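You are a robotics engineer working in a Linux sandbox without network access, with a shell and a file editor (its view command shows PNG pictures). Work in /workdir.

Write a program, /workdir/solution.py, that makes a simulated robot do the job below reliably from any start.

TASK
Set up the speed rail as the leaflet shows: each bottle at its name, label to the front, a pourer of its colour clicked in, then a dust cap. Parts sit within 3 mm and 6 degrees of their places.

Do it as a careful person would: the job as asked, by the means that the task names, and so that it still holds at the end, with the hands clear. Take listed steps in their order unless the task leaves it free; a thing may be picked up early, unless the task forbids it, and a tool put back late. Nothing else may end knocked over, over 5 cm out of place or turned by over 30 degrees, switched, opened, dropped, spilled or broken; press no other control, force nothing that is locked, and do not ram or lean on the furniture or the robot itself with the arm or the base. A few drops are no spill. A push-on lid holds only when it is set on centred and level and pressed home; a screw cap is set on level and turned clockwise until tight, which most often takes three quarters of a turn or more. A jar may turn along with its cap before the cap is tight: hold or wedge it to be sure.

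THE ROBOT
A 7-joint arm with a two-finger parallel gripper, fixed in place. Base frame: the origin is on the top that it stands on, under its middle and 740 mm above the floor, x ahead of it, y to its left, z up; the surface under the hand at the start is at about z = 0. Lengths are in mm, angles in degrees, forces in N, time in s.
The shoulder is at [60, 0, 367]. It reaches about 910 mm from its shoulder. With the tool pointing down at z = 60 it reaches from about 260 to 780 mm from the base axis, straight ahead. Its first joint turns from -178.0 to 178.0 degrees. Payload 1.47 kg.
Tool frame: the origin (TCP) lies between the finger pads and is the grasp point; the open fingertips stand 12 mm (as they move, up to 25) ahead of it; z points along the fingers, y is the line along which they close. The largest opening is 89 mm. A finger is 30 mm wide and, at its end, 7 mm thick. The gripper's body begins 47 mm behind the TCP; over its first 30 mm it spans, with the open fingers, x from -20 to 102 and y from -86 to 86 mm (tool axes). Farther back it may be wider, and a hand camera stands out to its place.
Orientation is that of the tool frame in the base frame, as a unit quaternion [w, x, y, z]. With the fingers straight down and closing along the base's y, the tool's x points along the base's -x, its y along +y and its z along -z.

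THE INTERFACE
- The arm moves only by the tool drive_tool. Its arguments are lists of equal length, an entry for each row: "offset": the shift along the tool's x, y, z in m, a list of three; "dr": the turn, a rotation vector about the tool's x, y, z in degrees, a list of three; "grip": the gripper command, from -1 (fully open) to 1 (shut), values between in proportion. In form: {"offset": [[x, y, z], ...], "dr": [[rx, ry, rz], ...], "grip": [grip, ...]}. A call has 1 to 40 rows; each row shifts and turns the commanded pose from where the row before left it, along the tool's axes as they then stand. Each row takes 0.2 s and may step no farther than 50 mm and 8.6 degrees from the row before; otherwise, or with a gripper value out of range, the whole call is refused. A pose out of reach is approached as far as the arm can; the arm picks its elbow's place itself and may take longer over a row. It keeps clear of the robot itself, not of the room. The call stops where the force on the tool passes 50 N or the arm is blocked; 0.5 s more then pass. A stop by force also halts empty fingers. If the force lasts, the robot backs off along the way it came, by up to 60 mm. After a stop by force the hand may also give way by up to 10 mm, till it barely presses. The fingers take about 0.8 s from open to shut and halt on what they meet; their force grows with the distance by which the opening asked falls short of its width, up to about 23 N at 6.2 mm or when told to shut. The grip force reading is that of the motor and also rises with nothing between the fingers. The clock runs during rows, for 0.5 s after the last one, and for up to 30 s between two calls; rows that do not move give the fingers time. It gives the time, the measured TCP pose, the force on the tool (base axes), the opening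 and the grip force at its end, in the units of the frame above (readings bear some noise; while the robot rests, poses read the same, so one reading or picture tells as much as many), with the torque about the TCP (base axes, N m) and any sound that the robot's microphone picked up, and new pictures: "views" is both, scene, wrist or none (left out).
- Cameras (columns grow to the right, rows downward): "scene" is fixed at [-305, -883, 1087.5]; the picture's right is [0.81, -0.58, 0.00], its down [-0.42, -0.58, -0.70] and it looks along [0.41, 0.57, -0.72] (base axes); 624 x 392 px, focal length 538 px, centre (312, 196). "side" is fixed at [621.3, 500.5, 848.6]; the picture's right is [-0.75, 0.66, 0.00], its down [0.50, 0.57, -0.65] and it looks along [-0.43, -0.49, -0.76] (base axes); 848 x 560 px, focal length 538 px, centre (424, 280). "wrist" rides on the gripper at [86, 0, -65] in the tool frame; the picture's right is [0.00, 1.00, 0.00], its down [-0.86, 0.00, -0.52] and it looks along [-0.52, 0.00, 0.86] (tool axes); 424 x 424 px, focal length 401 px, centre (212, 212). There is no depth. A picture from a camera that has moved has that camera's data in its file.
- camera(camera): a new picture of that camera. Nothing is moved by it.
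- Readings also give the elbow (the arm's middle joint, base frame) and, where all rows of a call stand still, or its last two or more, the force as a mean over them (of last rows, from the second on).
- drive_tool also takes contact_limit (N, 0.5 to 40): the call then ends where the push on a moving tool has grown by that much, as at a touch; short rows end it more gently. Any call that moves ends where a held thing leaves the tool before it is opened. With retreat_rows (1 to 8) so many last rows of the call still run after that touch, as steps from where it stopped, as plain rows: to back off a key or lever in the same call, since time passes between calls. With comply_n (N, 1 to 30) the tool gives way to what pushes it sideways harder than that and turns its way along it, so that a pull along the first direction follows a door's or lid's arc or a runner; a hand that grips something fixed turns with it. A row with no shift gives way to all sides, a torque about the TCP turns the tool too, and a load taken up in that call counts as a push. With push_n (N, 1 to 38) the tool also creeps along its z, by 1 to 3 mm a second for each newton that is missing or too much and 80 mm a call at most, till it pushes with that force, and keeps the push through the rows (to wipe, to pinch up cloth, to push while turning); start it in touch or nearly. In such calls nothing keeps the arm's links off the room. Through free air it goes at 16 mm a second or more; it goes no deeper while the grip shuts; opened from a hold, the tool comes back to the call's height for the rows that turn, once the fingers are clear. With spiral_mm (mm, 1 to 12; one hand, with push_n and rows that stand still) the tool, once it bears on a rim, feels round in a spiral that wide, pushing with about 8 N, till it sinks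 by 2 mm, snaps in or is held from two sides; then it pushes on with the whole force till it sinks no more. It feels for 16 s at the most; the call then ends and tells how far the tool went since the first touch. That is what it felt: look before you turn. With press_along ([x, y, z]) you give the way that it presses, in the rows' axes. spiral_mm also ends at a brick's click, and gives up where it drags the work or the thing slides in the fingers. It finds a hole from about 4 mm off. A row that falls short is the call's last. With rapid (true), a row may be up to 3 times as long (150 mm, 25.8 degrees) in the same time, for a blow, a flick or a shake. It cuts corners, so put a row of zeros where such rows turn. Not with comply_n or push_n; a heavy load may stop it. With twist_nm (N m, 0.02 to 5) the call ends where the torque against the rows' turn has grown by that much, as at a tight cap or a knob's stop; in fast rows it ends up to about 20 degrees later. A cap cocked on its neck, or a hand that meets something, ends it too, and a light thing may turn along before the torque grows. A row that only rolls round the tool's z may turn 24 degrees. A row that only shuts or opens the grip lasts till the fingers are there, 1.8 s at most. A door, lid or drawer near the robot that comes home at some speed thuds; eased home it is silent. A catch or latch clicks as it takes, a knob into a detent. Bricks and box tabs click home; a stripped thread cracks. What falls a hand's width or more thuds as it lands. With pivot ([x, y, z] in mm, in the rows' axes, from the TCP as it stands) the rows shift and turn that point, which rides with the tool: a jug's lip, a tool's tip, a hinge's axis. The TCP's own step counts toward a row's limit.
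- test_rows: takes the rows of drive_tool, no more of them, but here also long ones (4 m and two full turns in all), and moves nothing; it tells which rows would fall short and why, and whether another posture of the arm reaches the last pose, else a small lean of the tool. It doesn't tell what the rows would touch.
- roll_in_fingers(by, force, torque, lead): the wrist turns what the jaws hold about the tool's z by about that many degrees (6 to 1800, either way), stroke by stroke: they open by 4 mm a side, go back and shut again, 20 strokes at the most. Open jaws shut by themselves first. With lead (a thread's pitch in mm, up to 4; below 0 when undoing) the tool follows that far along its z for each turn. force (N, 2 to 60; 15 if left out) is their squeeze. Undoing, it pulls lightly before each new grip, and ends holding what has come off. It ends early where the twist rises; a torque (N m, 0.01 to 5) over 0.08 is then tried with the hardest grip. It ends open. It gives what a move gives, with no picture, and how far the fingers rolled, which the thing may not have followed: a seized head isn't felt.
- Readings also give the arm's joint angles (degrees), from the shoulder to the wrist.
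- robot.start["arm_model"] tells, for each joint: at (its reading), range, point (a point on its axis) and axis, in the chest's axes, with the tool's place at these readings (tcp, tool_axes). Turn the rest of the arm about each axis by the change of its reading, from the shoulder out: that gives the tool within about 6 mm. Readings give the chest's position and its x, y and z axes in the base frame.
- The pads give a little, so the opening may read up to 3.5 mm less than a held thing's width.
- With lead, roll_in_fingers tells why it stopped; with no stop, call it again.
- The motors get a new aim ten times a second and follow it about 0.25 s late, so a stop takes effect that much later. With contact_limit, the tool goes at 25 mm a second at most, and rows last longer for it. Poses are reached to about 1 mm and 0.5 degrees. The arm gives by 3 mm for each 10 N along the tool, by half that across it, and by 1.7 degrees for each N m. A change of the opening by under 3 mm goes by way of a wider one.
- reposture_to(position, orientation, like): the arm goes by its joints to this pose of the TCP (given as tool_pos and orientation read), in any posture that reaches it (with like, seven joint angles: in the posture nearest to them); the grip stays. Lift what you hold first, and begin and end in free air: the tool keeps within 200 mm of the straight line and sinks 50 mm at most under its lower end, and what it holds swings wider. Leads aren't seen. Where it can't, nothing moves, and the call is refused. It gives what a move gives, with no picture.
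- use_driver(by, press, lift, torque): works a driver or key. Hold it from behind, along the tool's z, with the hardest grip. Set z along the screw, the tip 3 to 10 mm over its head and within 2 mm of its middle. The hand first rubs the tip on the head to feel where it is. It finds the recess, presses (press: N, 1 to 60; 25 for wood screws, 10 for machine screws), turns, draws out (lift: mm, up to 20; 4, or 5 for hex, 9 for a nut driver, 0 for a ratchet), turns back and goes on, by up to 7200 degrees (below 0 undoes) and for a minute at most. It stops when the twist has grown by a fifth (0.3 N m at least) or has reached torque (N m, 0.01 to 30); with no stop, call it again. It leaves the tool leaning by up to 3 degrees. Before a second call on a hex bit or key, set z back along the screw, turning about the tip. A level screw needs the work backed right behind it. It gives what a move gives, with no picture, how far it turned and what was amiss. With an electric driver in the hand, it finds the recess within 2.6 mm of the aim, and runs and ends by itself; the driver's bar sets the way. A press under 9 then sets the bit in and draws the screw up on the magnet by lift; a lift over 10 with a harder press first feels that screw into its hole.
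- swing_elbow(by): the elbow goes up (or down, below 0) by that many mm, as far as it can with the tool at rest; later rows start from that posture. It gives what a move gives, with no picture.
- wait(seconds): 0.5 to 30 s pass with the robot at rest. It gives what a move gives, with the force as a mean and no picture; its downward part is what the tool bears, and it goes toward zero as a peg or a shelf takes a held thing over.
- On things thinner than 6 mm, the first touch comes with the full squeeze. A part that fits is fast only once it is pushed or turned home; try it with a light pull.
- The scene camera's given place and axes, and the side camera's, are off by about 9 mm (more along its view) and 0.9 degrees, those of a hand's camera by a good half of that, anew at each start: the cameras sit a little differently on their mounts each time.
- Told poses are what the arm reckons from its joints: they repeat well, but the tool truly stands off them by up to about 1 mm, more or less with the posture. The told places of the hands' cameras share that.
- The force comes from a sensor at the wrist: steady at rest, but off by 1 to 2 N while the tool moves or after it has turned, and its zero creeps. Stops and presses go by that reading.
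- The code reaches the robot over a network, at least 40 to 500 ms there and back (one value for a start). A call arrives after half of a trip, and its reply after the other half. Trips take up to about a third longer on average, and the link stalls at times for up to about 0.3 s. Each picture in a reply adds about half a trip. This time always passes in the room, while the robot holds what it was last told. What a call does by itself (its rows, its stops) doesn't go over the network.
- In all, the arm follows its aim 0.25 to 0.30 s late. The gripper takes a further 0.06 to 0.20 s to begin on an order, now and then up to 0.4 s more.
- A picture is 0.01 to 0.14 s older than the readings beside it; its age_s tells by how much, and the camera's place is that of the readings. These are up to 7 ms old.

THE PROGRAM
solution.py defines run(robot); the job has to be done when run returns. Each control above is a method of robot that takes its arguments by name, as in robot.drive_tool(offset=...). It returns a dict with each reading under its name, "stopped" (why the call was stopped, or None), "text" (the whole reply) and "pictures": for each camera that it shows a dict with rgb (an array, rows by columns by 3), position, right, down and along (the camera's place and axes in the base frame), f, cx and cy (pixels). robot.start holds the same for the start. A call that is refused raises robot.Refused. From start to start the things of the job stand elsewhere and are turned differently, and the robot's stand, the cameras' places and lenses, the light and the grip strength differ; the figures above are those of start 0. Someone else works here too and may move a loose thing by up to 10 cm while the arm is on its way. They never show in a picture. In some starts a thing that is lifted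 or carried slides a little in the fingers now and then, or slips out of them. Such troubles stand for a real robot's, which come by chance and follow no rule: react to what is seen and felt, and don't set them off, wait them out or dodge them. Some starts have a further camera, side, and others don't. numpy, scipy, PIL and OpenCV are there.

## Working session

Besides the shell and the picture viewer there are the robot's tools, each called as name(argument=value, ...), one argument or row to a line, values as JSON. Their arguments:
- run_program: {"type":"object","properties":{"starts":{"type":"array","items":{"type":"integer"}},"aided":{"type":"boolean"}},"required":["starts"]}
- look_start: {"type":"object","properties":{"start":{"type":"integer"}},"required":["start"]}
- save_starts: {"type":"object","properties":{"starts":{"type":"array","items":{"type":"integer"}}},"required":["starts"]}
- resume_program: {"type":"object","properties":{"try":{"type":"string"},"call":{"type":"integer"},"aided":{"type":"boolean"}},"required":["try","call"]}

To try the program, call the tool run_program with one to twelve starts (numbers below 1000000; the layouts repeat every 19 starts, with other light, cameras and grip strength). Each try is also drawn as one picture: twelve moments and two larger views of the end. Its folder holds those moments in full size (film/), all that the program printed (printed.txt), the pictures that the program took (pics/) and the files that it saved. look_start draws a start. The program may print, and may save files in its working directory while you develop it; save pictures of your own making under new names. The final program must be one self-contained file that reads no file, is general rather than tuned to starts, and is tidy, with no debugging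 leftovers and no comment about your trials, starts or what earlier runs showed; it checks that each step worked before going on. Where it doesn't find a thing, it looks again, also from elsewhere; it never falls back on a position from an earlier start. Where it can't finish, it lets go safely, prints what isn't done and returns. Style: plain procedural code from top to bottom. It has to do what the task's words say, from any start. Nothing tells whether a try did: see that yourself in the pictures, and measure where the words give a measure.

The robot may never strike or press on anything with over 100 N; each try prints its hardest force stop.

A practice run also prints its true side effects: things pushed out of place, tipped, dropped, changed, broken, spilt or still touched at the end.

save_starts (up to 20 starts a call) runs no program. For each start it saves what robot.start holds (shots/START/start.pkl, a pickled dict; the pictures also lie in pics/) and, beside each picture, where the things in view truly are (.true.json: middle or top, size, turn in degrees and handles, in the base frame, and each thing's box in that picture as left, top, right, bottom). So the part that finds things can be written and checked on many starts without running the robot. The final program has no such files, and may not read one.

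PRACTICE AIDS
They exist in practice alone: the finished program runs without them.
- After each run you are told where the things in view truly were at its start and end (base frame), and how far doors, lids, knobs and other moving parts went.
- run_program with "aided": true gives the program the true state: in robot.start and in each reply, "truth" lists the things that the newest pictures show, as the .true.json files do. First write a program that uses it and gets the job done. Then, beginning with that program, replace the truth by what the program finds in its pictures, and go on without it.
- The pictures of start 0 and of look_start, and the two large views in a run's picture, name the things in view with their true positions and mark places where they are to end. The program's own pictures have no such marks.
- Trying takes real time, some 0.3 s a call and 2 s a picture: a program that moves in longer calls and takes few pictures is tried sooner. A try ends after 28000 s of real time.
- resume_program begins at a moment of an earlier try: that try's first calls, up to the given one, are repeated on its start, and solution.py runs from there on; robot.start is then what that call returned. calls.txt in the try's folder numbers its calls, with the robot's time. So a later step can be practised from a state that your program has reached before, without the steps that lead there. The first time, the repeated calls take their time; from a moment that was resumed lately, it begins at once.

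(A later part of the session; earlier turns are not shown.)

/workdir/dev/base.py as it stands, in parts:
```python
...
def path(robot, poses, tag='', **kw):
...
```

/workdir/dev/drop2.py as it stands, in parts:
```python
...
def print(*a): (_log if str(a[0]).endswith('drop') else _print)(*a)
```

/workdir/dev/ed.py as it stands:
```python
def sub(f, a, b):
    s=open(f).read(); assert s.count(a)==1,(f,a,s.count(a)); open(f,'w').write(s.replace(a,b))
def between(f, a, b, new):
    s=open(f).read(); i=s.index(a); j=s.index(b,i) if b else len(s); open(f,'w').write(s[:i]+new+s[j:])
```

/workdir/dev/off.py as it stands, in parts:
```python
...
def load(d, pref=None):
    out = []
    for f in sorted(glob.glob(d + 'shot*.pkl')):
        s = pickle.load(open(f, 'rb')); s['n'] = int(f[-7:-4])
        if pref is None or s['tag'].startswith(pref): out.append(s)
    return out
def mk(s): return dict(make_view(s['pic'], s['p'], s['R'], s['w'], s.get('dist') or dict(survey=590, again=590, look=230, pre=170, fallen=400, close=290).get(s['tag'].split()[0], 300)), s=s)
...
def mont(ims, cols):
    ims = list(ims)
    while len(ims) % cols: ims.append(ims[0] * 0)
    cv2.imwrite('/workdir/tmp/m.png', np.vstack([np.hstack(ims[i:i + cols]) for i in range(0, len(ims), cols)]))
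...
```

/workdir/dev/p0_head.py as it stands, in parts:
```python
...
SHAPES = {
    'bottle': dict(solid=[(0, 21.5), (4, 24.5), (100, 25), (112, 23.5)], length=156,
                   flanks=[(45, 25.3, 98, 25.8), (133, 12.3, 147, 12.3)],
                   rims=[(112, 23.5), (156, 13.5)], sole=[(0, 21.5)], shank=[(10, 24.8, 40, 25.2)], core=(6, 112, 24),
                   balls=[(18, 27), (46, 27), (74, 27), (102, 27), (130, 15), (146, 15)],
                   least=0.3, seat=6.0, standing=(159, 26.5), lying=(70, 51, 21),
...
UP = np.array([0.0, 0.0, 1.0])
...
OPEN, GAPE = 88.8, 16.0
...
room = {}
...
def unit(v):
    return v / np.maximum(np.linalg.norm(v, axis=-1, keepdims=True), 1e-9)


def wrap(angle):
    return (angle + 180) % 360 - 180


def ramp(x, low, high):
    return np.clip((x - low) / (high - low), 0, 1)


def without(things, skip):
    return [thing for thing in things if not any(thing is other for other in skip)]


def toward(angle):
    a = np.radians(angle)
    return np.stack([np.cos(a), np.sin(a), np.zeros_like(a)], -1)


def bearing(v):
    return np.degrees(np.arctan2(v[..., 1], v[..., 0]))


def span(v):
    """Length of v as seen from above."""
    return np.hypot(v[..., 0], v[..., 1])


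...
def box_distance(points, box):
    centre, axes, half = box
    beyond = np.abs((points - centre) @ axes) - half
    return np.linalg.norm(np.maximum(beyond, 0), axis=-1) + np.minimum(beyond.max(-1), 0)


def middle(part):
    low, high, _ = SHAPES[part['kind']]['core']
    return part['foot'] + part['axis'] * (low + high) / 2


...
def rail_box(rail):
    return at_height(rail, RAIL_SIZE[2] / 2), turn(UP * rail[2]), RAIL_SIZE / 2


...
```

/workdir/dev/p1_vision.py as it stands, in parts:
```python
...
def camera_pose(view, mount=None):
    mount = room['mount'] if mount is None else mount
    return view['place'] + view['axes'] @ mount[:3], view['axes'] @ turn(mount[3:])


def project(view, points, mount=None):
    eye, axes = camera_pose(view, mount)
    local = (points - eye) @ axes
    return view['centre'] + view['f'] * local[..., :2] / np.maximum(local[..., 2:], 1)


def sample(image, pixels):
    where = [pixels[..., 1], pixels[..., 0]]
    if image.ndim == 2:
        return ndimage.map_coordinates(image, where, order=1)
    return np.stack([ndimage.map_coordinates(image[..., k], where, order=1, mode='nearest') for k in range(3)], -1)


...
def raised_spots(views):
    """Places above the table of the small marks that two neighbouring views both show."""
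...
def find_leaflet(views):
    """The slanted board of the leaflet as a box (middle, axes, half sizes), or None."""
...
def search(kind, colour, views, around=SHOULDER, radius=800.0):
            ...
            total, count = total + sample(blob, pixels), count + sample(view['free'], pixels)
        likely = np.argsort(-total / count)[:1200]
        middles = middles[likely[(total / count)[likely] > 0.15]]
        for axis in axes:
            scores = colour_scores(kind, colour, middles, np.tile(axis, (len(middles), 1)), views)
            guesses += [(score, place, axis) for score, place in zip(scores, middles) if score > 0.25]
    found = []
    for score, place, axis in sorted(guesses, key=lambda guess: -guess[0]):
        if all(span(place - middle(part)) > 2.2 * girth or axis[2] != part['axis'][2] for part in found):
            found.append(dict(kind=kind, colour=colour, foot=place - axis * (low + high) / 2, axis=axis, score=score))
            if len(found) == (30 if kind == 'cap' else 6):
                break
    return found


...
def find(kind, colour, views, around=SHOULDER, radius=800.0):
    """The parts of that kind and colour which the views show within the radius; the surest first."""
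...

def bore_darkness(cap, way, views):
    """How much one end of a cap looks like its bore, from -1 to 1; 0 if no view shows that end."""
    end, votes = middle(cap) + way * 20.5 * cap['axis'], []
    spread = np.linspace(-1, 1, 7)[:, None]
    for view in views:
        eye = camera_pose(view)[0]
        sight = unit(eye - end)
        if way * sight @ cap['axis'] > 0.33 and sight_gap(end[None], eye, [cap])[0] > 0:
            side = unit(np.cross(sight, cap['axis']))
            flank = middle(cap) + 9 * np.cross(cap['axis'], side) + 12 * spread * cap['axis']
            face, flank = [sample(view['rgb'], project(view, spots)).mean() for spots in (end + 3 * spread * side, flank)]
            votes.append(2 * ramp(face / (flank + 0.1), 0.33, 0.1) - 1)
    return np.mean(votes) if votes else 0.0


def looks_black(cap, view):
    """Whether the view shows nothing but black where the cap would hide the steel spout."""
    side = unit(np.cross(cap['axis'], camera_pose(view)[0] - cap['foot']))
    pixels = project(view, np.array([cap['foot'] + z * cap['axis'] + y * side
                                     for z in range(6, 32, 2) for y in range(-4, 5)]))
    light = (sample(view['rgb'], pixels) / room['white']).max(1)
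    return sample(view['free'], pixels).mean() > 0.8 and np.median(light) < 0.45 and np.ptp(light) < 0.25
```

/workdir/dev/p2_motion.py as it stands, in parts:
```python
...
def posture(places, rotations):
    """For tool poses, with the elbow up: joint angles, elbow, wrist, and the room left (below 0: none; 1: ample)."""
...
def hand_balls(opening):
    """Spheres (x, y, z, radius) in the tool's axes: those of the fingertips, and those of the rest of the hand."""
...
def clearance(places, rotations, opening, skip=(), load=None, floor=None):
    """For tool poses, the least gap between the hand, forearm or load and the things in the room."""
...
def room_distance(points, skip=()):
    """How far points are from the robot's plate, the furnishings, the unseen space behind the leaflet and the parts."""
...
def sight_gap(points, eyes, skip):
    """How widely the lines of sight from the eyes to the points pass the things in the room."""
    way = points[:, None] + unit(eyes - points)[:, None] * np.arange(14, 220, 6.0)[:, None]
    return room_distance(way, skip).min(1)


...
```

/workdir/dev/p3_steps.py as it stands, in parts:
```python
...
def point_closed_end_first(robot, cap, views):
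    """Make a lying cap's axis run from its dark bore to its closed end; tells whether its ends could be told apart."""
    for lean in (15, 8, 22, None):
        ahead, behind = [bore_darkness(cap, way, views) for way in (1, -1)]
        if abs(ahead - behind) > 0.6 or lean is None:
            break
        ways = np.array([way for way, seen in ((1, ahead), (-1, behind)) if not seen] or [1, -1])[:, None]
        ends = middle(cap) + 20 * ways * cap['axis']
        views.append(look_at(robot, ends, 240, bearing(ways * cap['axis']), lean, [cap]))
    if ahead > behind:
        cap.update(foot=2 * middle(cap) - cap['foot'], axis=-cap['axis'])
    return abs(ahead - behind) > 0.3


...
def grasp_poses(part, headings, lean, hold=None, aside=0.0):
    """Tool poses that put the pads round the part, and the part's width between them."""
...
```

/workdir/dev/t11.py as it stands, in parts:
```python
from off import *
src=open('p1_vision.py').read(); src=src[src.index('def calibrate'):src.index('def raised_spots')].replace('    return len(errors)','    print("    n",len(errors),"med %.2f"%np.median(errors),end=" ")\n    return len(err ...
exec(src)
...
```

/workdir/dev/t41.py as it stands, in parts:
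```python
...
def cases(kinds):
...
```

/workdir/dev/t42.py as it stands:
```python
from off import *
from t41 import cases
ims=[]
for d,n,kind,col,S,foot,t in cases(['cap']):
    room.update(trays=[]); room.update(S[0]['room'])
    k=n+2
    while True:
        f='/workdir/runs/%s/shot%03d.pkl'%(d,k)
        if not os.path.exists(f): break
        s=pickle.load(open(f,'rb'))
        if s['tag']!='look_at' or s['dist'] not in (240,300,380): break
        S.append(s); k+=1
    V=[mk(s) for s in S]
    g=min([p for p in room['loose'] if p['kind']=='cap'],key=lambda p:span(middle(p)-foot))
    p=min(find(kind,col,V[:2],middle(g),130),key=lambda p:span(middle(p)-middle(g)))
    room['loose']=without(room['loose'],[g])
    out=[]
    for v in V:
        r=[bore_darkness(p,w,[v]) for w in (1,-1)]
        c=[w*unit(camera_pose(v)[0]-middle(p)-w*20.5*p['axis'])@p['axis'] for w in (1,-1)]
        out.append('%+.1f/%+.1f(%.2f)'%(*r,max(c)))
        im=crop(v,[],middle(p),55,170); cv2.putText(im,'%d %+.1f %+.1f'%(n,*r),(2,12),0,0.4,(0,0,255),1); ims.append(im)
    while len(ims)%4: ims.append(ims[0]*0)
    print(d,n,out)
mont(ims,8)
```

View /workdir/tmp/m.png

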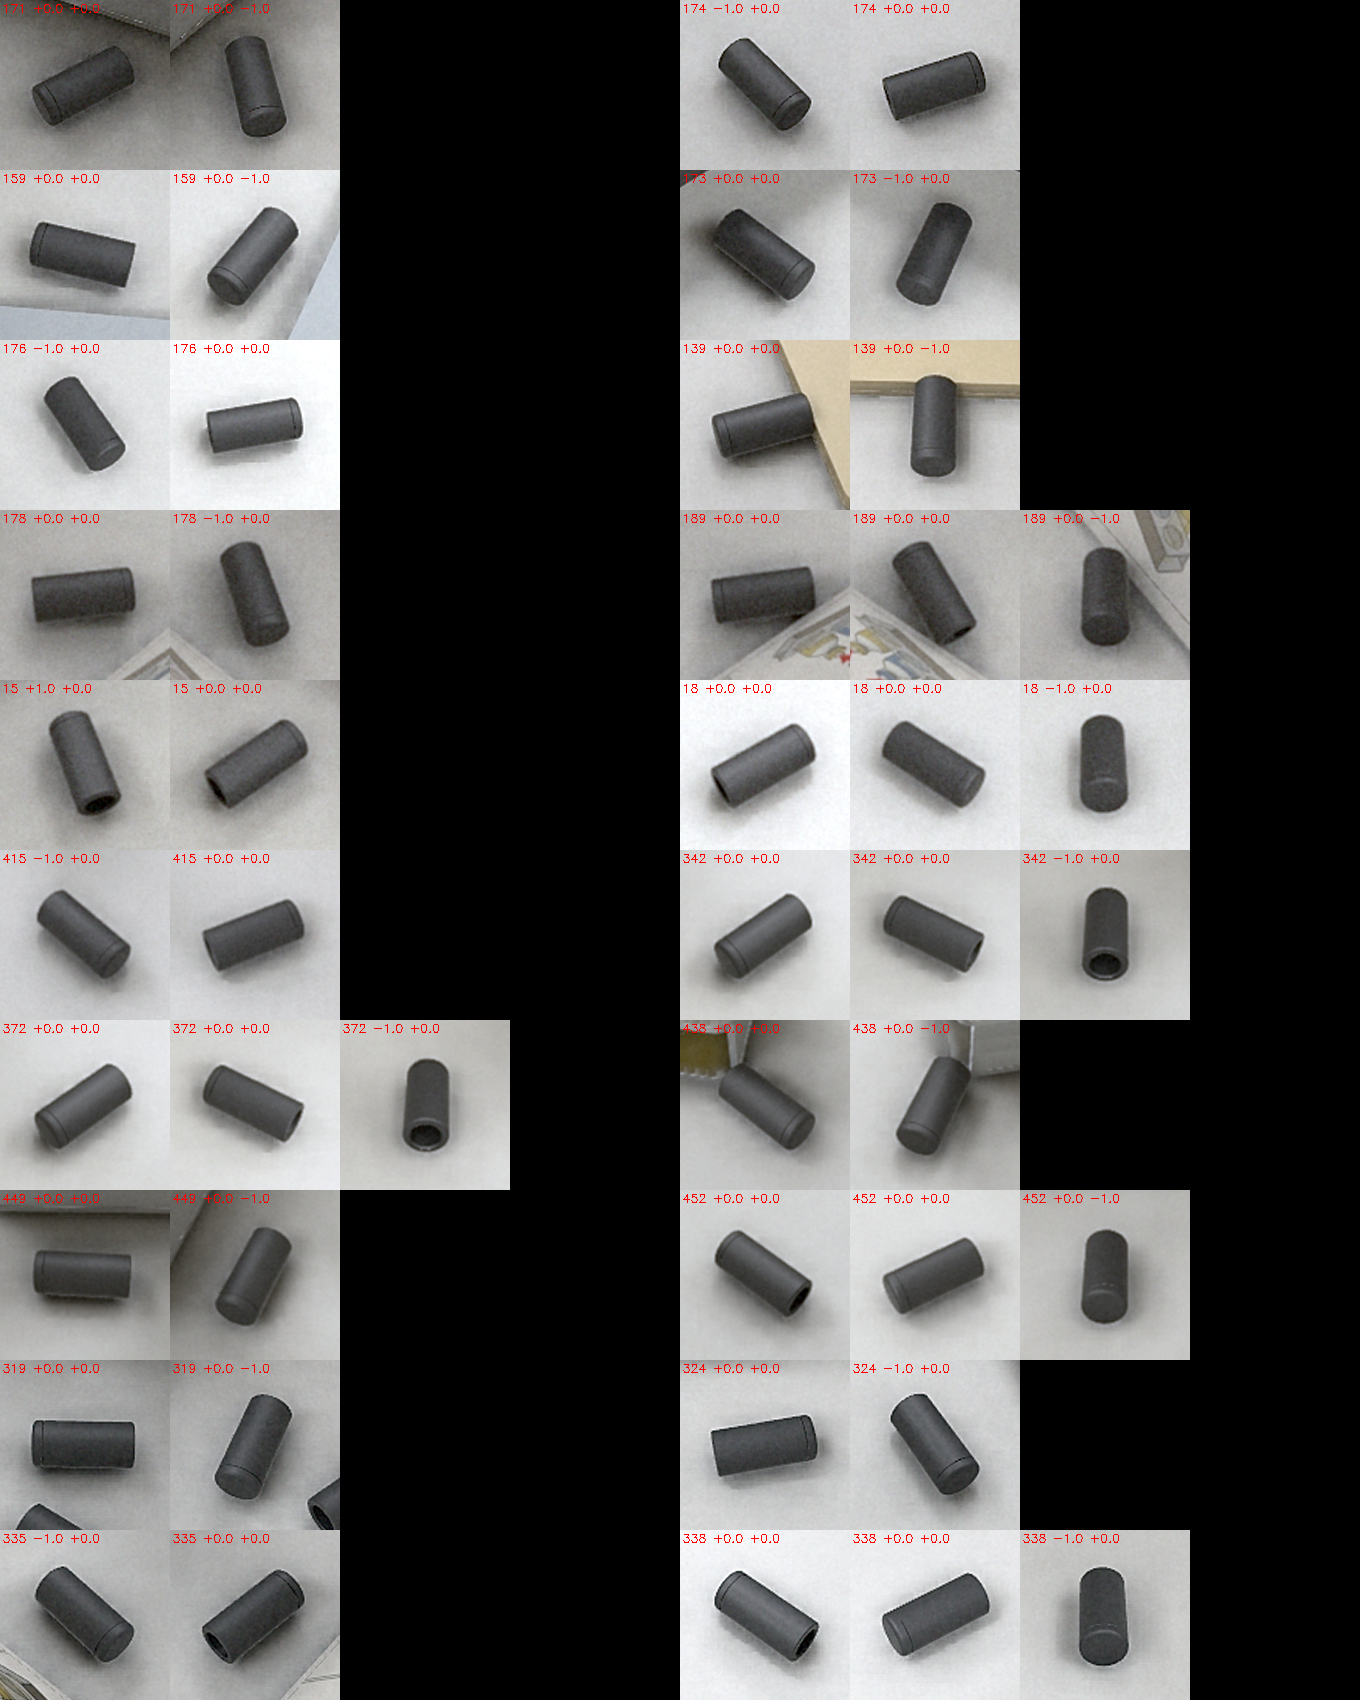

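```bash
cd /workdir/dev && cat > t43.py <<'E'
from off import *
from t41 import cases
import pickle
if not os.path.exists('/workdir/tmp/C.pkl'):
  C=[]
  for d,n,kind,col,S,foot,t in cases(['cap']):
    room.update(trays=[]); room.update(S[0]['room'])
    k=n+2
    while True:
        f='/workdir/runs/%s/shot%03d.pkl'%(d,k)
        if not os.path.exists(f): break
        s=pickle.load(open(f,'rb'))
        if s['tag']!='look_at' or s['dist'] not in (240,300,380): break
        S.append(s); k+=1
    V=[mk(s) for s in S]
    g=min([p for p in room['loose'] if p['kind']=='cap'],key=lambda p:span(middle(p)-foot))
    p=min(find(kind,col,V[:2],middle(g),130),key=lambda p:span(middle(p)-middle(g)))
    C.append((n,S,p,dict(room,loose=without(room['loose'],[g]))))
  pickle.dump(C,open('/workdir/tmp/C.pkl','wb'))
for n,S,cap,r in pickle.load(open('/workdir/tmp/C.pkl','rb')):
    room.update(r); out=[]
    for way in (1,-1):
      o=[]
      for view in map(mk,S):
        end=middle(cap)+way*20.5*cap['axis']; sight=unit(camera_pose(view)[0]-end); c=way*sight@cap['axis']
        if c<0.1: continue
        side=unit(np.cross(sight,cap['axis'])); top=np.cross(cap['axis'],side)
        disc=np.concatenate([r*toward(np.arange(0,360,20.0)) for r in (1.5,3,4.5,6)])
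        face=sample(view['rgb'],project(view,end+disc[:,:2]@[side,top])).mean(1)
        flank=sample(view['rgb'],project(view,middle(cap)+8*top+disc[:,:2]@[side,2*cap['axis']])).mean(1)
        o.append('c%.2f: %.2f %.2f'%(c,np.percentile(face,10)/np.median(flank),np.percentile(face,10)/np.percentile(flank,10)))
      out.append(o)
    print(n,out)
E
python t43.py
```

```text
171 [[], ['c0.23: 0.60 0.84', 'c0.49: 0.47 0.67']]
174 [['c0.37: 0.36 0.66'], []]
159 [[], ['c0.41: 0.38 0.59']]
173 [['c0.26: 1.47 2.02', 'c0.43: 0.82 1.15'], []]
176 [['c0.34: 1.04 1.27'], []]
139 [[], ['c0.47: 0.68 0.97']]
178 [['c0.44: 0.54 0.80'], []]
189 [['c0.24: 0.16 0.21'], ['c0.70: 0.58 0.72']]
15 [['c0.37: 0.02 0.02', 'c0.19: 0.16 0.22'], []]
18 [['c0.29: 1.17 1.47', 'c0.74: 0.81 0.87'], ['c0.13: 0.03 0.04']]
415 [['c0.35: 0.59 0.85'], []]
342 [['c0.17: 0.67 0.80', 'c0.71: 0.23 0.25'], ['c0.29: 0.44 0.68']]
372 [['c0.16: 0.99 1.23', 'c0.70: 0.18 0.19'], ['c0.30: 0.41 0.65']]
438 [[], ['c0.32: 0.46 0.62', 'c0.44: 0.53 0.93']]
449 [[], ['c0.40: 0.62 0.80']]
452 [['c0.23: 0.02 0.03'], ['c0.23: 1.19 1.46', 'c0.76: 0.93 1.04']]
319 [[], ['c0.43: 0.67 0.93']]
324 [['c0.41: 0.36 0.56'], []]
335 [['c0.34: 0.76 1.03'], ['c0.25: 0.07 0.08']]
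338 [['c0.18: 1.06 1.24', 'c0.72: 0.81 0.90'], ['c0.26: 0.00 0.01']]
```

```bash
cd /workdir/dev && python - <<'E'
from ed import *
between('p1_vision.py','def bore_darkness','def looks_black','''def bore_darkness(cap, way, views):
    """How surely one end of a cap is its bore (1), which holds a deep shadow, or its closed end (-1)."""
    end, votes = middle(cap) + way * 20.5 * cap['axis'], 0.0
    disc = np.concatenate([radius * toward(np.arange(0, 360, 20.0))[:, :2] for radius in (1.5, 3, 4.5, 6)])
    for view in views:
        eye = camera_pose(view)[0]
        sight = unit(eye - end)
        if sight_gap(end[None], eye, [cap])[0] > 0:
            side = unit(np.cross(sight, cap['axis']))
            top = np.cross(cap['axis'], side)
            face, flank = [np.percentile(sample(view['rgb'], project(view, spots)).mean(1), 10) for spots in (
                end + disc @ [side, top], middle(cap) + 8 * top + disc @ [side, 2 * cap['axis']])]
            votes += (2 * ramp(face / (flank + 0.1), 0.55, 0.27) - 1) * ramp(way * sight @ cap['axis'], 0.25, 0.6)
    return np.clip(votes, -1, 1)


''')
sub('p3_steps.py',"if not seen] or [1, -1])","if abs(seen) < 0.6] or [1, -1])")
sub('p1_vision.py',"""        if all(span(place - middle(part)) > 2.2 * girth or axis[2] != part['axis'][2] for part in found):
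            found.append(dict(kind=kind, colour=colour, foot=place - axis * (low + high) / 2, axis=axis, score=score))
            if len(found) == (30 if kind == 'cap' else 6):
                break
""","""        if len(found) == (40 if kind == 'cap' else 8) or (found and kind != 'cap' and score < found[0]['score'] / 2):
            break
        if all(span(place - middle(part)) > 2.2 * girth or abs(place[2] - middle(part)[2]) > 0.1 for part in found):
            found.append(dict(kind=kind, colour=colour, foot=place - axis * (low + high) / 2, axis=axis, score=score))
""")
E
python t42.py; time python t41.py pourer bottle | grep "BAD\|NONE" | grep -v "50 ... green"
```

```text
014_start42 171 ['+0.0/+0.0(0.23)', '+0.0/-0.7(0.49)']
014_start42 174 ['-0.4/+0.0(0.37)', '+0.0/+0.0(0.06)']
014_start45 159 ['+0.0/+0.0(0.00)', '+0.0/-0.5(0.41)']
014_start45 173 ['-0.0/+0.0(0.26)', '-0.5/+0.0(0.43)']
014_start45 176 ['-0.2/+0.0(0.34)', '+0.0/+0.0(0.04)']
014_start47 139 ['+0.0/+0.0(0.10)', '+0.0/-0.6(0.47)']
017_start19 178 ['+0.0/+0.0(-0.05)', '-0.6/+0.0(0.44)']
017_start19 189 ['+0.0/+0.0(-0.05)', '+0.0/+0.0(0.24)', '+0.0/-1.0(0.70)']
020_start19 15 ['+0.3/+0.0(0.37)', '+0.0/+0.0(0.19)']
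020_start19 18 ['+0.0/+0.0(0.13)', '-0.1/+0.0(0.29)', '-1.0/+0.0(0.74)']
022_start50 415 ['-0.3/+0.0(0.35)', '+0.0/+0.0(0.10)']
022_start51 342 ['+0.0/-0.1(0.29)', '+0.0/+0.0(0.17)', '+1.0/+0.0(0.71)']
022_start51 372 ['+0.0/-0.2(0.30)', '+0.0/+0.0(0.16)', '+1.0/+0.0(0.70)']
022_start51 438 ['+0.0/-0.2(0.32)', '+0.0/-0.6(0.44)']
022_start51 449 ['+0.0/+0.0(-0.02)', '+0.0/-0.4(0.40)']
022_start51 452 ['+0.0/+0.0(0.23)', '+0.0/+0.0(0.23)', '+0.0/-1.0(0.76)']
022_start52 319 ['+0.0/+0.0(-0.08)', '+0.0/-0.5(0.43)']
022_start52 324 ['+0.0/+0.0(-0.01)', '-0.5/+0.0(0.41)']
022_start52 335 ['-0.3/+0.0(0.34)', '+0.0/+0.0(0.25)']
022_start52 338 ['+0.0/+0.0(0.26)', '+0.0/+0.0(0.18)', '-1.0/+0.0(0.72)']
014_start41 105 red pourer t94/90 0.83 0.61 [2.59 0.17 3.52] BAD
014_start45 92 red pourer t90/90 0.89 0.68 [2.89 3.32 7.8 ] BAD
017_start42 51 yellow bottle t83/92 0.84 0.58 [ 8.03 -4.97  5.93] BAD
real	1m47.812s
user	1m47.664s
sys	0m0.776s
```

```bash
cd /workdir && sed -n 14,42p runs/022_start50/log.txt | cut -c1-230; sed -n 150,172p runs/022_start53/log.txt | cut -c1-230; python dev/shots.py 022_start53 3 1 101 102 114 115 148 149
```

```text
  115 c57   CROSS False [[-95.2, -41.3, -1.9, 130.7, -1.8, 62.7, 1.4], [186.5, -347.7, 520.0], h-70/l-28, [-95.2, -41.3, -1.9, 130.7, -1.8, 62.7, 1.4]]
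  130 c71 parts [brown bottle [299.1, 189.1, -1.4] t0 b0 s0.86/0.69, orange bottle [385.6, -210.8, 24.8] t90 b-120 s0.82/0.72, red bottle [402.2, 169.4, 0.3] t0 b0 s0.85/0.66, green bottle [287.0, -385.6, -0.9] t0 b0 s0.87/0.64, b
  162 c78 locate [, bottle, 1] -> [orange bottle [387.0, -212.2, 28.2] t91 b-121 s0.63/0.67, [v25, v26]]
  162 c78 plan_rearranging [orange bottle [387.0, -212.2, 28.2] t91 b-121 s0.63/0.67] -> None
  162 c78 plan_shove [orange bottle [387.0, -212.2, 28.2] t91 b-121 s0.63/0.67] -> [[384.8, -364.1, 49.7], h-60/l30, [-16.3, 47.3, 0.0]]
  191 c94 locate [, bottle, 1] -> [orange bottle [375.4, -205.5, 28.0] t91 b-121 s0.81/0.74, [v27, v28]]
  191 c94 plan_rearranging [orange bottle [375.4, -205.5, 28.0] t91 b-121 s0.81/0.74] -> None
  191 c94 plan_shove [orange bottle [375.4, -205.5, 28.0] t91 b-121 s0.81/0.74] -> [[351.0, -380.7, 49.4], h-30/l30, [0.4, 50.0, 0.0]]
  230 c116 locate [, bottle, 1] -> [orange bottle [375.7, -205.0, 28.2] t91 b-121 s0.73/0.76, [v31, v32]]
  230 c116 plan_rearranging [orange bottle [375.7, -205.0, 28.2] t91 b-121 s0.73/0.76] -> None
  230 c116 plan_shove [orange bottle [375.7, -205.0, 28.2] t91 b-121 s0.73/0.76] -> [[349.8, -379.9, 49.8], h-30/l30, [0.9, 50.0, 0.0]]
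  265 c138 locate [, bottle, 1] -> [orange bottle [377.3, -205.7, 28.3] t91 b-122 s0.72/0.72, [v35, v36]]
  265 c138 plan_rearranging [orange bottle [377.3, -205.7, 28.3] t91 b-122 s0.72/0.72] -> None
  265 c138 plan_shove [orange bottle [377.3, -205.7, 28.3] t91 b-122 s0.72/0.72] -> [[348.0, -379.9, 49.9], h-30/l30, [2.0, 50.0, 0.0]]
  287 c148   ! [396.3, -249.7, 226.5] off 2.5 [-39, 8, 3, 121, 0, 64, -36] [-0.3, -0.1, 0.1] w 88.3   
  302 c160 locate [, bottle, 1] -> [orange bottle [376.7, -205.2, 28.1] t91 b-122 s0.73/0.72, [v39, v40]]
  302 c160 plan_rearranging [orange bottle [376.7, -205.2, 28.1] t91 b-122 s0.73/0.72] -> None
  302 c160 plan_shove [orange bottle [376.7, -205.2, 28.1] t91 b-122 s0.73/0.72] -> [[343.3, -167.8, 49.2], h0/l20, [6.8, -49.5, 0.0]]
  333 c178 locate [, bottle, 1] -> [orange bottle [395.2, -227.7, 28.1] t90 b-134 s0.72/0.61, [v41, v42]]
  333 c178 plan_rearranging [orange bottle [395.2, -227.7, 28.1] t90 b-134 s0.72/0.61] -> [[[336.1, -289.7, 32.2], h-146/l15], 51, 6.0, False]
  344 c184   refine pick_up [v43] orange bottle [395.4, -228.4, 28.1] t90 b-134 s0.53/0.60 moved [0.2, -0.7, -0.0]
  350 c186   ! [337.7, -292.8, 33.0] off 3.2 [-56, 28, 8, 138, 43, 15, 53] [1.6, -3.6, 0.0] w 51.6   
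  352 c187   ! [340.0, -290.9, 92.0] off 3.1 [-52, 17, 3, 141, 37, 23, 60] [6.8, -1.2, -3.1] w 49.7   
  352 c187 > set_down [, [-6.1, -516.4, 30.7], h-10/l15]
  355 c188   ! [275.4, -374.5, 217.8] off 4.7 [-56, 9, -8, 123, 14, 59, 36] [0.1, -0.3, -4.5] w 49.7   
  364 c192   ! [-5.6, -516.0, 33.1] off 9.4 [-83, 41, -10, 112, -17, 29, -65] [0.4, 0.1, -2.8] w 49.2 stopped in row 15: the force on the tool changed by as much as was ask  
  367 c194 let_go [] -> orange bottle [-87.8, -501.1, 31.0] t92 b-10 s0.68/0.61
  378 c202 locate [, bottle, 1] -> [orange bottle [-88.4, -496.2, 28.7] t91 b-11 s0.85/0.85, [v44, v45]]
  378 c202 plan_rearranging [orange bottle [-88.4, -496.2, 28.7] t91 b-11 s0.85/0.85] -> [[[-17.6, -509.9, 33.3], h169/l-38], 51, 0.0, True]
  793 c473   CROSS False [[-40.8, -41.7, -0.7, 131.1, -0.9, 62.6, 0.9], [186.5, -347.7, 520.0], h-70/l-28, [-40.8, -41.7, -0.7, 131.1, -0.9, 62.6, 0.9]]
  798 c477 parts [brown pourer [219.9, -339.0, 1.9] t0 b0 s0.88/0.86, orange pourer [284.8, 537.1, 3.2] t0 b0 s0.86/0.91, red pourer [165.5, 525.4, 2.6] t0 b0 s0.90/0.88, green pourer [324.9, -280.5, 3.1] t0 b0 s0.93/0.91, yellow 
  822 c483 locate [, pourer, 5] -> [yellow pourer [392.6, 207.5, 5.2] t69 b-87 s0.90/0.81, [v101, v102]]
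  822 c483 plan_transfer [yellow pourer [392.6, 207.5, 5.2] t69 b-87 s0.90/0.81, 5] -> None
  822 c483 plan_rearranging [yellow pourer [392.6, 207.5, 5.2] t69 b-87 s0.90/0.81] -> None
  822 c483 plan_shove [yellow pourer [392.6, 207.5, 5.2] t69 b-87 s0.90/0.81] -> None
  822 c483 PRINT lemon pourer: the hand can't get at it
  822 c483 > fit_part [, pourer, 3]
  862 c490 locate [, pourer, 3] -> [green pourer [323.8, -281.1, 3.5] t0 b0 s0.78/0.86, [v103, v104]]
  862 c490 plan_transfer [green pourer [323.8, -281.1, 3.5] t0 b0 s0.78/0.86, 3] -> [[[323.8, -281.1, 44.5], h-48/l18], 27.5, -13.8]
  866 c493   refine pick_up [v105] green pourer [323.6, -281.0, 3.5] t0 b0 s0.79/0.95 moved [-0.2, 0.1, 0.0]
  879 c500   ! [398.8, 36.1, 276.0] off 0.9 [-16, -8, 17, 132, 9, 72, 18] [0.1, 0.0, 0.1] w 36.0  thud 
  879 c500 INJECT pourer [398.8, 36.1, 276.0]
  879 c500 lime pourer: drop
  882 c502 > survey [, 0]
  897 c516   CROSS False [[-40.9, -41.5, -0.6, 131.0, -0.9, 62.6, 0.8], [186.5, -347.7, 520.0], h-70/l-28, [-40.9, -41.5, -0.6, 131.0, -0.9, 62.6, 0.8]]
  902 c520 parts [brown pourer [219.6, -339.6, 2.7] t0 b0 s0.90/0.88, orange pourer [285.0, 537.4, 1.8] t0 b0 s0.88/0.88, red pourer [165.4, 525.1, 3.1] t0 b0 s0.89/0.88, green pourer [356.6, -5.7, 5.2] t68 b9 s0.74/0.84, yellow p
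  925 c526 locate [, pourer, 3] -> [green pourer [355.7, -6.1, 6.4] t69 b9 s0.79/0.89, [v114, v115]]
  925 c526 plan_transfer [green pourer [355.7, -6.1, 6.4] t69 b9 s0.79/0.89, 3] -> None
  925 c526 plan_rearranging [green pourer [355.7, -6.1, 6.4] t69 b9 s0.79/0.89] -> None
  925 c526 plan_shove [green pourer [355.7, -6.1, 6.4] t69 b9 s0.79/0.89] -> None
  925 c526 PRINT lime pourer: the hand can't get at it
  925 c526 > fit_part [, pourer, 2]
```

View /workdir/tmp/m.png

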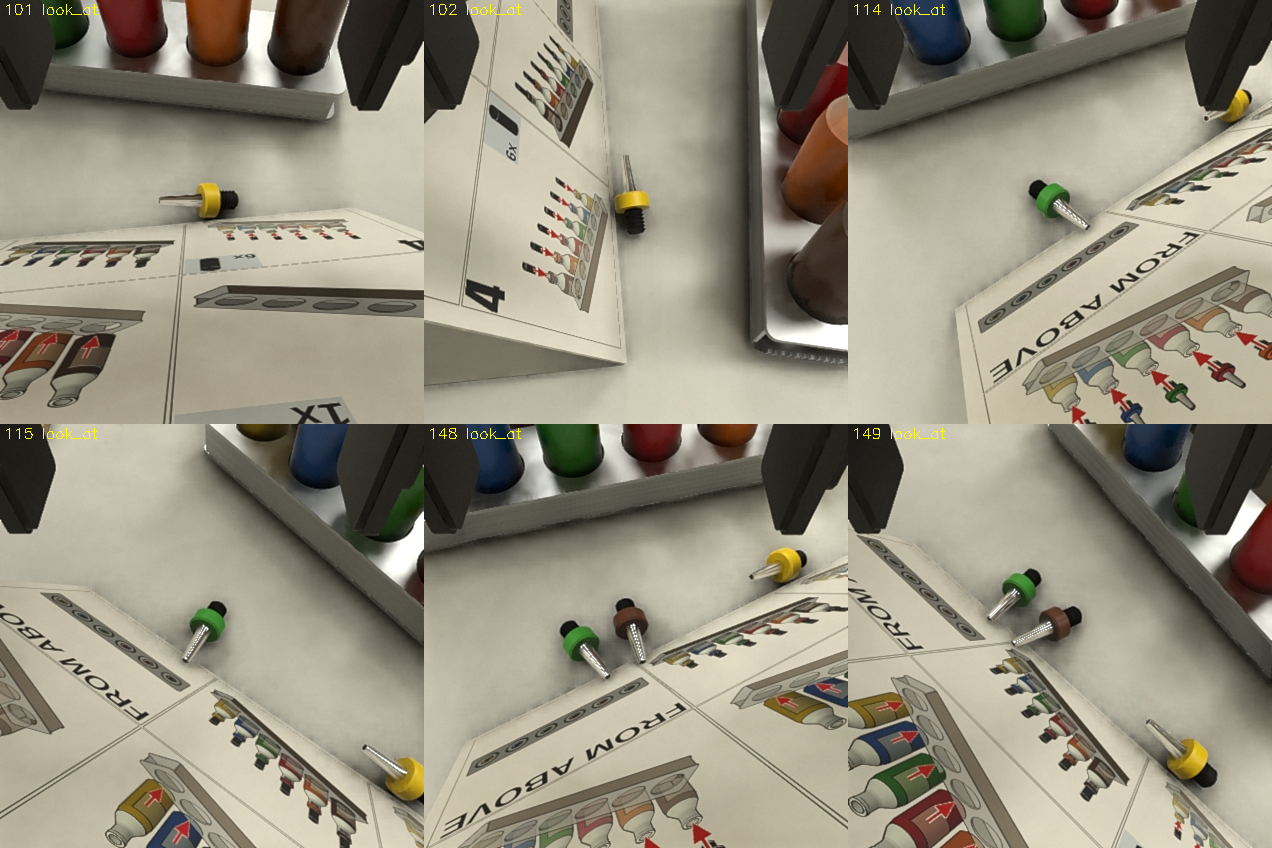

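```bash
cd /workdir/dev && cat > t44.py <<'E'
from off import *
d='/workdir/runs/022_start53/'
for n,col in ((101,'yellow'),(114,'green'),(148,'brown')):
    S=[pickle.load(open(d+'shot%03d.pkl'%k,'rb')) for k in (n,n+1)]
    room.update(S[0]['room']); V=[mk(s) for s in S]
    g=[p for p in room['loose'] if p['colour']==col and p['kind']=='pourer'][0]
    c,ax,h=room['leaflet']
    print(col,middle(g),bearing(g['axis']),'leaflet foot',c-ax[:,1]*h[1],'normal',ax[:,2],'dist',box_distance(middle(g),room['leaflet']),'rail',box_distance(middle(g),rail_box(room['rail'])))
    for height,width,across in SHAPES['pourer']['holds']:
      for way in (0,180):
        res=[]
        for skew in (0,-12,12,-24,24):
          for lean in (-45,-38,-25,-18,-12,0,8,15,22,30):
            P,R,_=grasp_poses(g,np.array([bearing(g['axis'])+across+way+skew]),lean,(height,width))
            op=width+GAPE+abs(skew)/2
            gap=min(clearance(P+l*UP,R,op,[g])[0] for l in (0,25,55)); J,el,wr,sl=posture(P,R)
            balls=np.concatenate(hand_balls(op)); gg=room_distance(P[0]+balls[:,:3]@R[0].T,[g])-balls[:,3]
            res.append((min(gap,30*sl[0]),gap,sl[0],skew,lean,balls[gg.argmin()],gg.min(),J[0].round()))
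        r=max(res,key=lambda r:r[0]); print('  hold',height,across,'heading %.0f'%wrap(bearing(g['axis'])+across+way),'gap %.1f slack %.2f skew %d lean %d'%r[1:5],*r[5:])
E
python t44.py; python - <<'E'
import pickle
s=pickle.load(open('/workdir/shots/0/start.pkl','rb'))
for j in s['arm_model']['joints'] if 'joints' in s['arm_model'] else s['arm_model']: print(j)
E
```

```text
yellow [393.96 182.81  13.99] -86.57208827127913 leaflet foot [364.02  94.73  -0.  ] normal [-0.86  0.01  0.5 ] dist 14.132410632637143 rail 98.5877801412955
  hold 25.5 0 heading -87 gap -17.4 slack 0.35 skew 12 lean -38 [  0. -22. -72.  26.] -17.035781009721838 [ 44.  36.   0. 127. -46.  49. 159.]
  hold 25.5 0 heading 93 gap -17.4 slack -0.29 skew -24 lean -45 [  0.  22. -72.  26.] -14.260395395103112 [  13.   29.    0.  147.  120.   43. -175.]
  hold 33 90 heading 3 gap -16.8 slack -0.02 skew 0 lean 0 [  0.    56.   -37.17  16.  ] -16.795491183851475 [ 28.  27.   0. 145.   0.   7.  24.]
  hold 33 90 heading -177 gap -9.7 slack -0.20 skew -12 lean 22 [  0.    59.   -39.64  16.  ] -9.650608019370582 [  26.   28.    0.  138. -122.   13.  -25.]
  hold 54 0 heading -87 gap -18.7 slack 0.03 skew -24 lean 0 [  0. -22. -72.  26.] -18.209016190196387 [ 25.  24.   0. 148.   0.   9. 136.]
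  hold 54 0 heading 93 gap -18.9 slack 0.74 skew 24 lean 22 [  0.   51.1 -60.   20. ] -16.510053117916303 [ 30.  25.   0. 141. -57.  26. -33.]
green [379.95  -2.12  14.85] 8.75983099782832 leaflet foot [364.02  94.73  -0.  ] normal [-0.86  0.01  0.5 ] dist 3.052184650024567 rail 129.0498518211815
  hold 25.5 0 heading 9 gap -11.6 slack -0.45 skew 24 lean -45 [  9.    35.75 -13.95   8.  ] -11.599655296588065 [-19.  26.   0. 158. 131.  47. 176.]
  hold 25.5 0 heading -171 gap -13.8 slack -0.58 skew 24 lean 30 [  0.   -42.75 -29.95  16.  ] -13.821125090482232 [ -5.  22.   0. 153. 135.  26.   7.]
  hold 33 90 heading 99 gap -17.7 slack 0.11 skew 24 lean 15 [  0.  22. -72.  26.] -8.527525360447076 [  -4.   25.    0.  144. -109.   11.  -19.]
  hold 33 90 heading -81 gap -18.3 slack 0.26 skew 24 lean -18 [ 86.   0. -68.  24.] -17.3923121333033 [  -2.   24.    0.  146. -105.   14.  159.]
  hold 54 0 heading 9 gap -15.6 slack -0.51 skew 24 lean -38 [  0.    33.5  -27.66  16.  ] -15.56291834414668 [  -9.   22.    0.  153.  133.   34. -174.]
  hold 54 0 heading -171 gap -15.4 slack -0.48 skew 24 lean 30 [  0.  -51.1 -60.   20. ] -14.5721847965013 [ -3.  21.   0. 150. 132.  23.  14.]
brown [381.69  40.76  13.42] -12.376425865176884 leaflet foot [364.02  94.73  -0.  ] normal [-0.86  0.01  0.5 ] dist 4.945410834978617 rail 120.52676711006617
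  hold 25.5 0 heading -12 gap -16.7 slack -0.27 skew 12 lean 0 [  9.   -32.75 -13.     8.  ] -9.392346652148921 [  7.  23.   0. 156.   0.   1.   8.]
  hold 25.5 0 heading 168 gap -13.2 slack -0.55 skew -12 lean 22 [  0.    39.75 -29.    16.  ] -13.17522985604586 [   6.   23.    0.  148. -134.   15.  -16.]
  hold 33 90 heading 78 gap -18.6 slack 0.33 skew 24 lean 15 [  0.  22. -72.  26.] -17.64057050072201 [  5.  24.   0. 147. -69.  16. -28.]
  hold 33 90 heading -102 gap -18.0 slack -0.23 skew -24 lean 15 [  0. -22. -72.  26.] -9.440145761381576 [ 10.  27.   0. 141. 123.   8.  14.]
  hold 54 0 heading -12 gap -15.3 slack -0.14 skew -24 lean -38 [   0.    0. -250.   65.] -14.123947158761489 [  18.   23.    0.  151. -119.   35.  171.]
  hold 54 0 heading 168 gap -15.4 slack -0.45 skew -12 lean 22 [  0.   49.3 -60.   20. ] -13.620751453587324 [   4.   23.    0.  144. -131.   12.  -22.]
at
range
point
axis
slides
tcp
tool_axes
```

```bash
cd /workdir/dev && python - <<'E'
import json,glob
names=set()
for f in glob.glob('/workdir/shots/*/pics/*.true.json'):
    j=json.load(open(f))
    for t in (j if isinstance(j,list) else j.get('things',[])): names.add(t['name'])
print(names)
E
cat > t45.py <<'E'
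from off import *
for d in sorted(glob.glob('/workdir/runs/01[347]_*/')+glob.glob('/workdir/runs/022_*/')):
    S=[pickle.load(open(d+'shot%03d.pkl'%k,'rb')) for k in range(1,17)]
    room.update(trays=[]); room.update(S[-1]['room']); V=[mk(s) for s in S[:13]]
    out=[]
    for vs in (V[:8],V):
        sp=raised_spots(vs); L=find_leaflet(vs)
        if L is None: out.append('None'); continue
        c,ax,h=L; dist=(sp-c)@ax[:,2]
        out.append('foot %s n %s half %.0f in %d/%d'%((c-ax[:,1]*h[1])[:2].round(),ax[:,2],h[0],(abs(dist)<3).sum(),len(sp)))
    print(d[14:-1],int(d[23:-1])%19,*out,sep='  ')
E
python t45.py | sort -k2n
```

```text
{'tonic syrup bottle', 'lemon syrup bottle', 'cola syrup bottle', 'orange syrup bottle', 'lime syrup bottle', 'red pourer', 'berry syrup bottle', 'dust cap', 'speed rail', 'orange pourer', 'brown pourer'}
013_start0  0  foot [437. -96.] n [-0.86 -0.01  0.5 ] half 222 in 241/483  foot [437. -96.] n [-0.86 -0.01  0.5 ] half 222 in 241/506
013_start19  0  foot [437. -93.] n [-0.87 -0.    0.5 ] half 222 in 325/671  foot [437. -93.] n [-0.87 -0.01  0.5 ] half 222 in 325/716
014_start19  0  foot [438. -84.] n [-0.87 -0.01  0.5 ] half 222 in 350/660  foot [438. -84.] n [-0.87 -0.01  0.5 ] half 222 in 350/713
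017_start19  0  foot [437. -94.] n [-0.87 -0.01  0.5 ] half 222 in 337/684  foot [437. -94.] n [-0.87 -0.01  0.5 ] half 222 in 337/747
013_start21  2  foot [404. 119.] n [-0.87 -0.02  0.5 ] half 222 in 215/461  foot [404. 119.] n [-0.87 -0.02  0.5 ] half 222 in 228/499
014_start41  3  foot [453. 175.] n [-0.87 -0.01  0.5 ] half 222 in 315/528  foot [453. 177.] n [-0.87 -0.01  0.5 ] half 223 in 314/547
017_start41  3  foot [453. 179.] n [-0.87 -0.01  0.5 ] half 229 in 327/542  foot [453. 179.] n [-0.87 -0.01  0.5 ] half 229 in 327/552
014_start42  4  foot [458.  43.] n [-0.86 -0.09  0.5 ] half 224 in 118/246  foot [458.  43.] n [-0.86 -0.09  0.5 ] half 224 in 118/264
017_start42  4  foot [457.  45.] n [-0.86 -0.09  0.5 ] half 222 in 115/222  foot [457.  45.] n [-0.86 -0.09  0.5 ] half 222 in 113/251
013_start24  5  foot [454.  15.] n [-0.87 -0.05  0.5 ] half 235 in 126/260  foot [454.  15.] n [-0.87 -0.05  0.5 ] half 235 in 130/267
013_start43  5  foot [454.   4.] n [-0.86 -0.06  0.5 ] half 224 in 132/269  foot [454.   4.] n [-0.86 -0.06  0.5 ] half 224 in 132/275
014_start44  6  foot [471. -37.] n [-0.86 -0.02  0.5 ] half 239 in 142/266  foot [471. -37.] n [-0.86 -0.02  0.5 ] half 239 in 142/266
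017_start44  6  foot [470. -24.] n [-0.86 -0.02  0.51] half 227 in 125/255  foot [470. -24.] n [-0.86 -0.02  0.51] half 227 in 127/257
014_start45  7  foot [456.  30.] n [-0.86  0.03  0.5 ] half 236 in 166/302  foot [457.  34.] n [-0.86  0.03  0.5 ] half 232 in 166/327
017_start45  7  foot [457.  36.] n [-0.86  0.03  0.5 ] half 222 in 163/319  foot [457.  36.] n [-0.86  0.03  0.5 ] half 222 in 163/352
014_start47  9  foot [447.  37.] n [-0.86 -0.05  0.5 ] half 222 in 155/326  foot [447.  37.] n [-0.86 -0.05  0.5 ] half 222 in 155/331
013_start48  10  foot [454. 117.] n [-0.87 -0.03  0.5 ] half 229 in 239/448  foot [454. 119.] n [-0.87 -0.03  0.5 ] half 227 in 241/456
017_start48  10  foot [454. 113.] n [-0.87 -0.03  0.5 ] half 222 in 258/519  foot [454. 113.] n [-0.87 -0.02  0.5 ] half 222 in 258/526
022_start50  12  foot [ 460. -137.] n [-0.86 -0.12  0.5 ] half 222 in 304/543  foot [ 460. -137.] n [-0.86 -0.12  0.5 ] half 222 in 303/631
013_start32  13  foot [453. -28.] n [-0.86  0.09  0.5 ] half 222 in 284/587  foot [453. -28.] n [-0.86  0.09  0.5 ] half 222 in 283/593
022_start51  13  foot [452. -28.] n [-0.86  0.09  0.5 ] half 222 in 225/446  foot [452. -28.] n [-0.86  0.09  0.5 ] half 222 in 225/463
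022_start52  14  foot [436. -22.] n [-0.86  0.1   0.5 ] half 230 in 119/233  foot [436. -22.] n [-0.86  0.1   0.5 ] half 230 in 119/235
022_start53  15  foot [364.  95.] n [-0.86  0.01  0.5 ] half 222 in 204/408  foot [364.  95.] n [-0.86  0.01  0.5 ] half 222 in 256/492
013_start35  16  foot [452. -50.] n [-0.87  0.06  0.5 ] half 222 in 324/547  foot [452. -50.] n [-0.87  0.06  0.5 ] half 222 in 324/566
```

```bash
cd /workdir/dev && cat > t46.py <<'E'
from off import *
ims=[]
for d,ns in (('022_start53',(4,5,11,101,102,114)),('013_start21',(4,5,11))):
  for n in ns:
    s=pickle.load(open('/workdir/runs/%s/shot%03d.pkl'%(d,n),'rb')); room.update(pickle.load(open('/workdir/runs/%s/shot020.pkl'%d,'rb'))['room']); v=mk(s)
    im=np.ascontiguousarray(v['rgb'][...,::-1].astype(np.uint8)); c,ax,h=room['leaflet']
    for u in np.linspace(-1,1,60):
        for p in ((u,-1),(u,1),(-1,u),(1,u)):
            q=project(v,c+ax[:,0]*h[0]*p[0]+ax[:,1]*h[1]*p[1]); cv2.circle(im,tuple(np.clip(q,-9,999).astype(int)),1,(255,0,255),-1)
    ims.append(im[::-1,::-1])
mont(ims,3)
E
python t46.py
```

```text
(no output)
```

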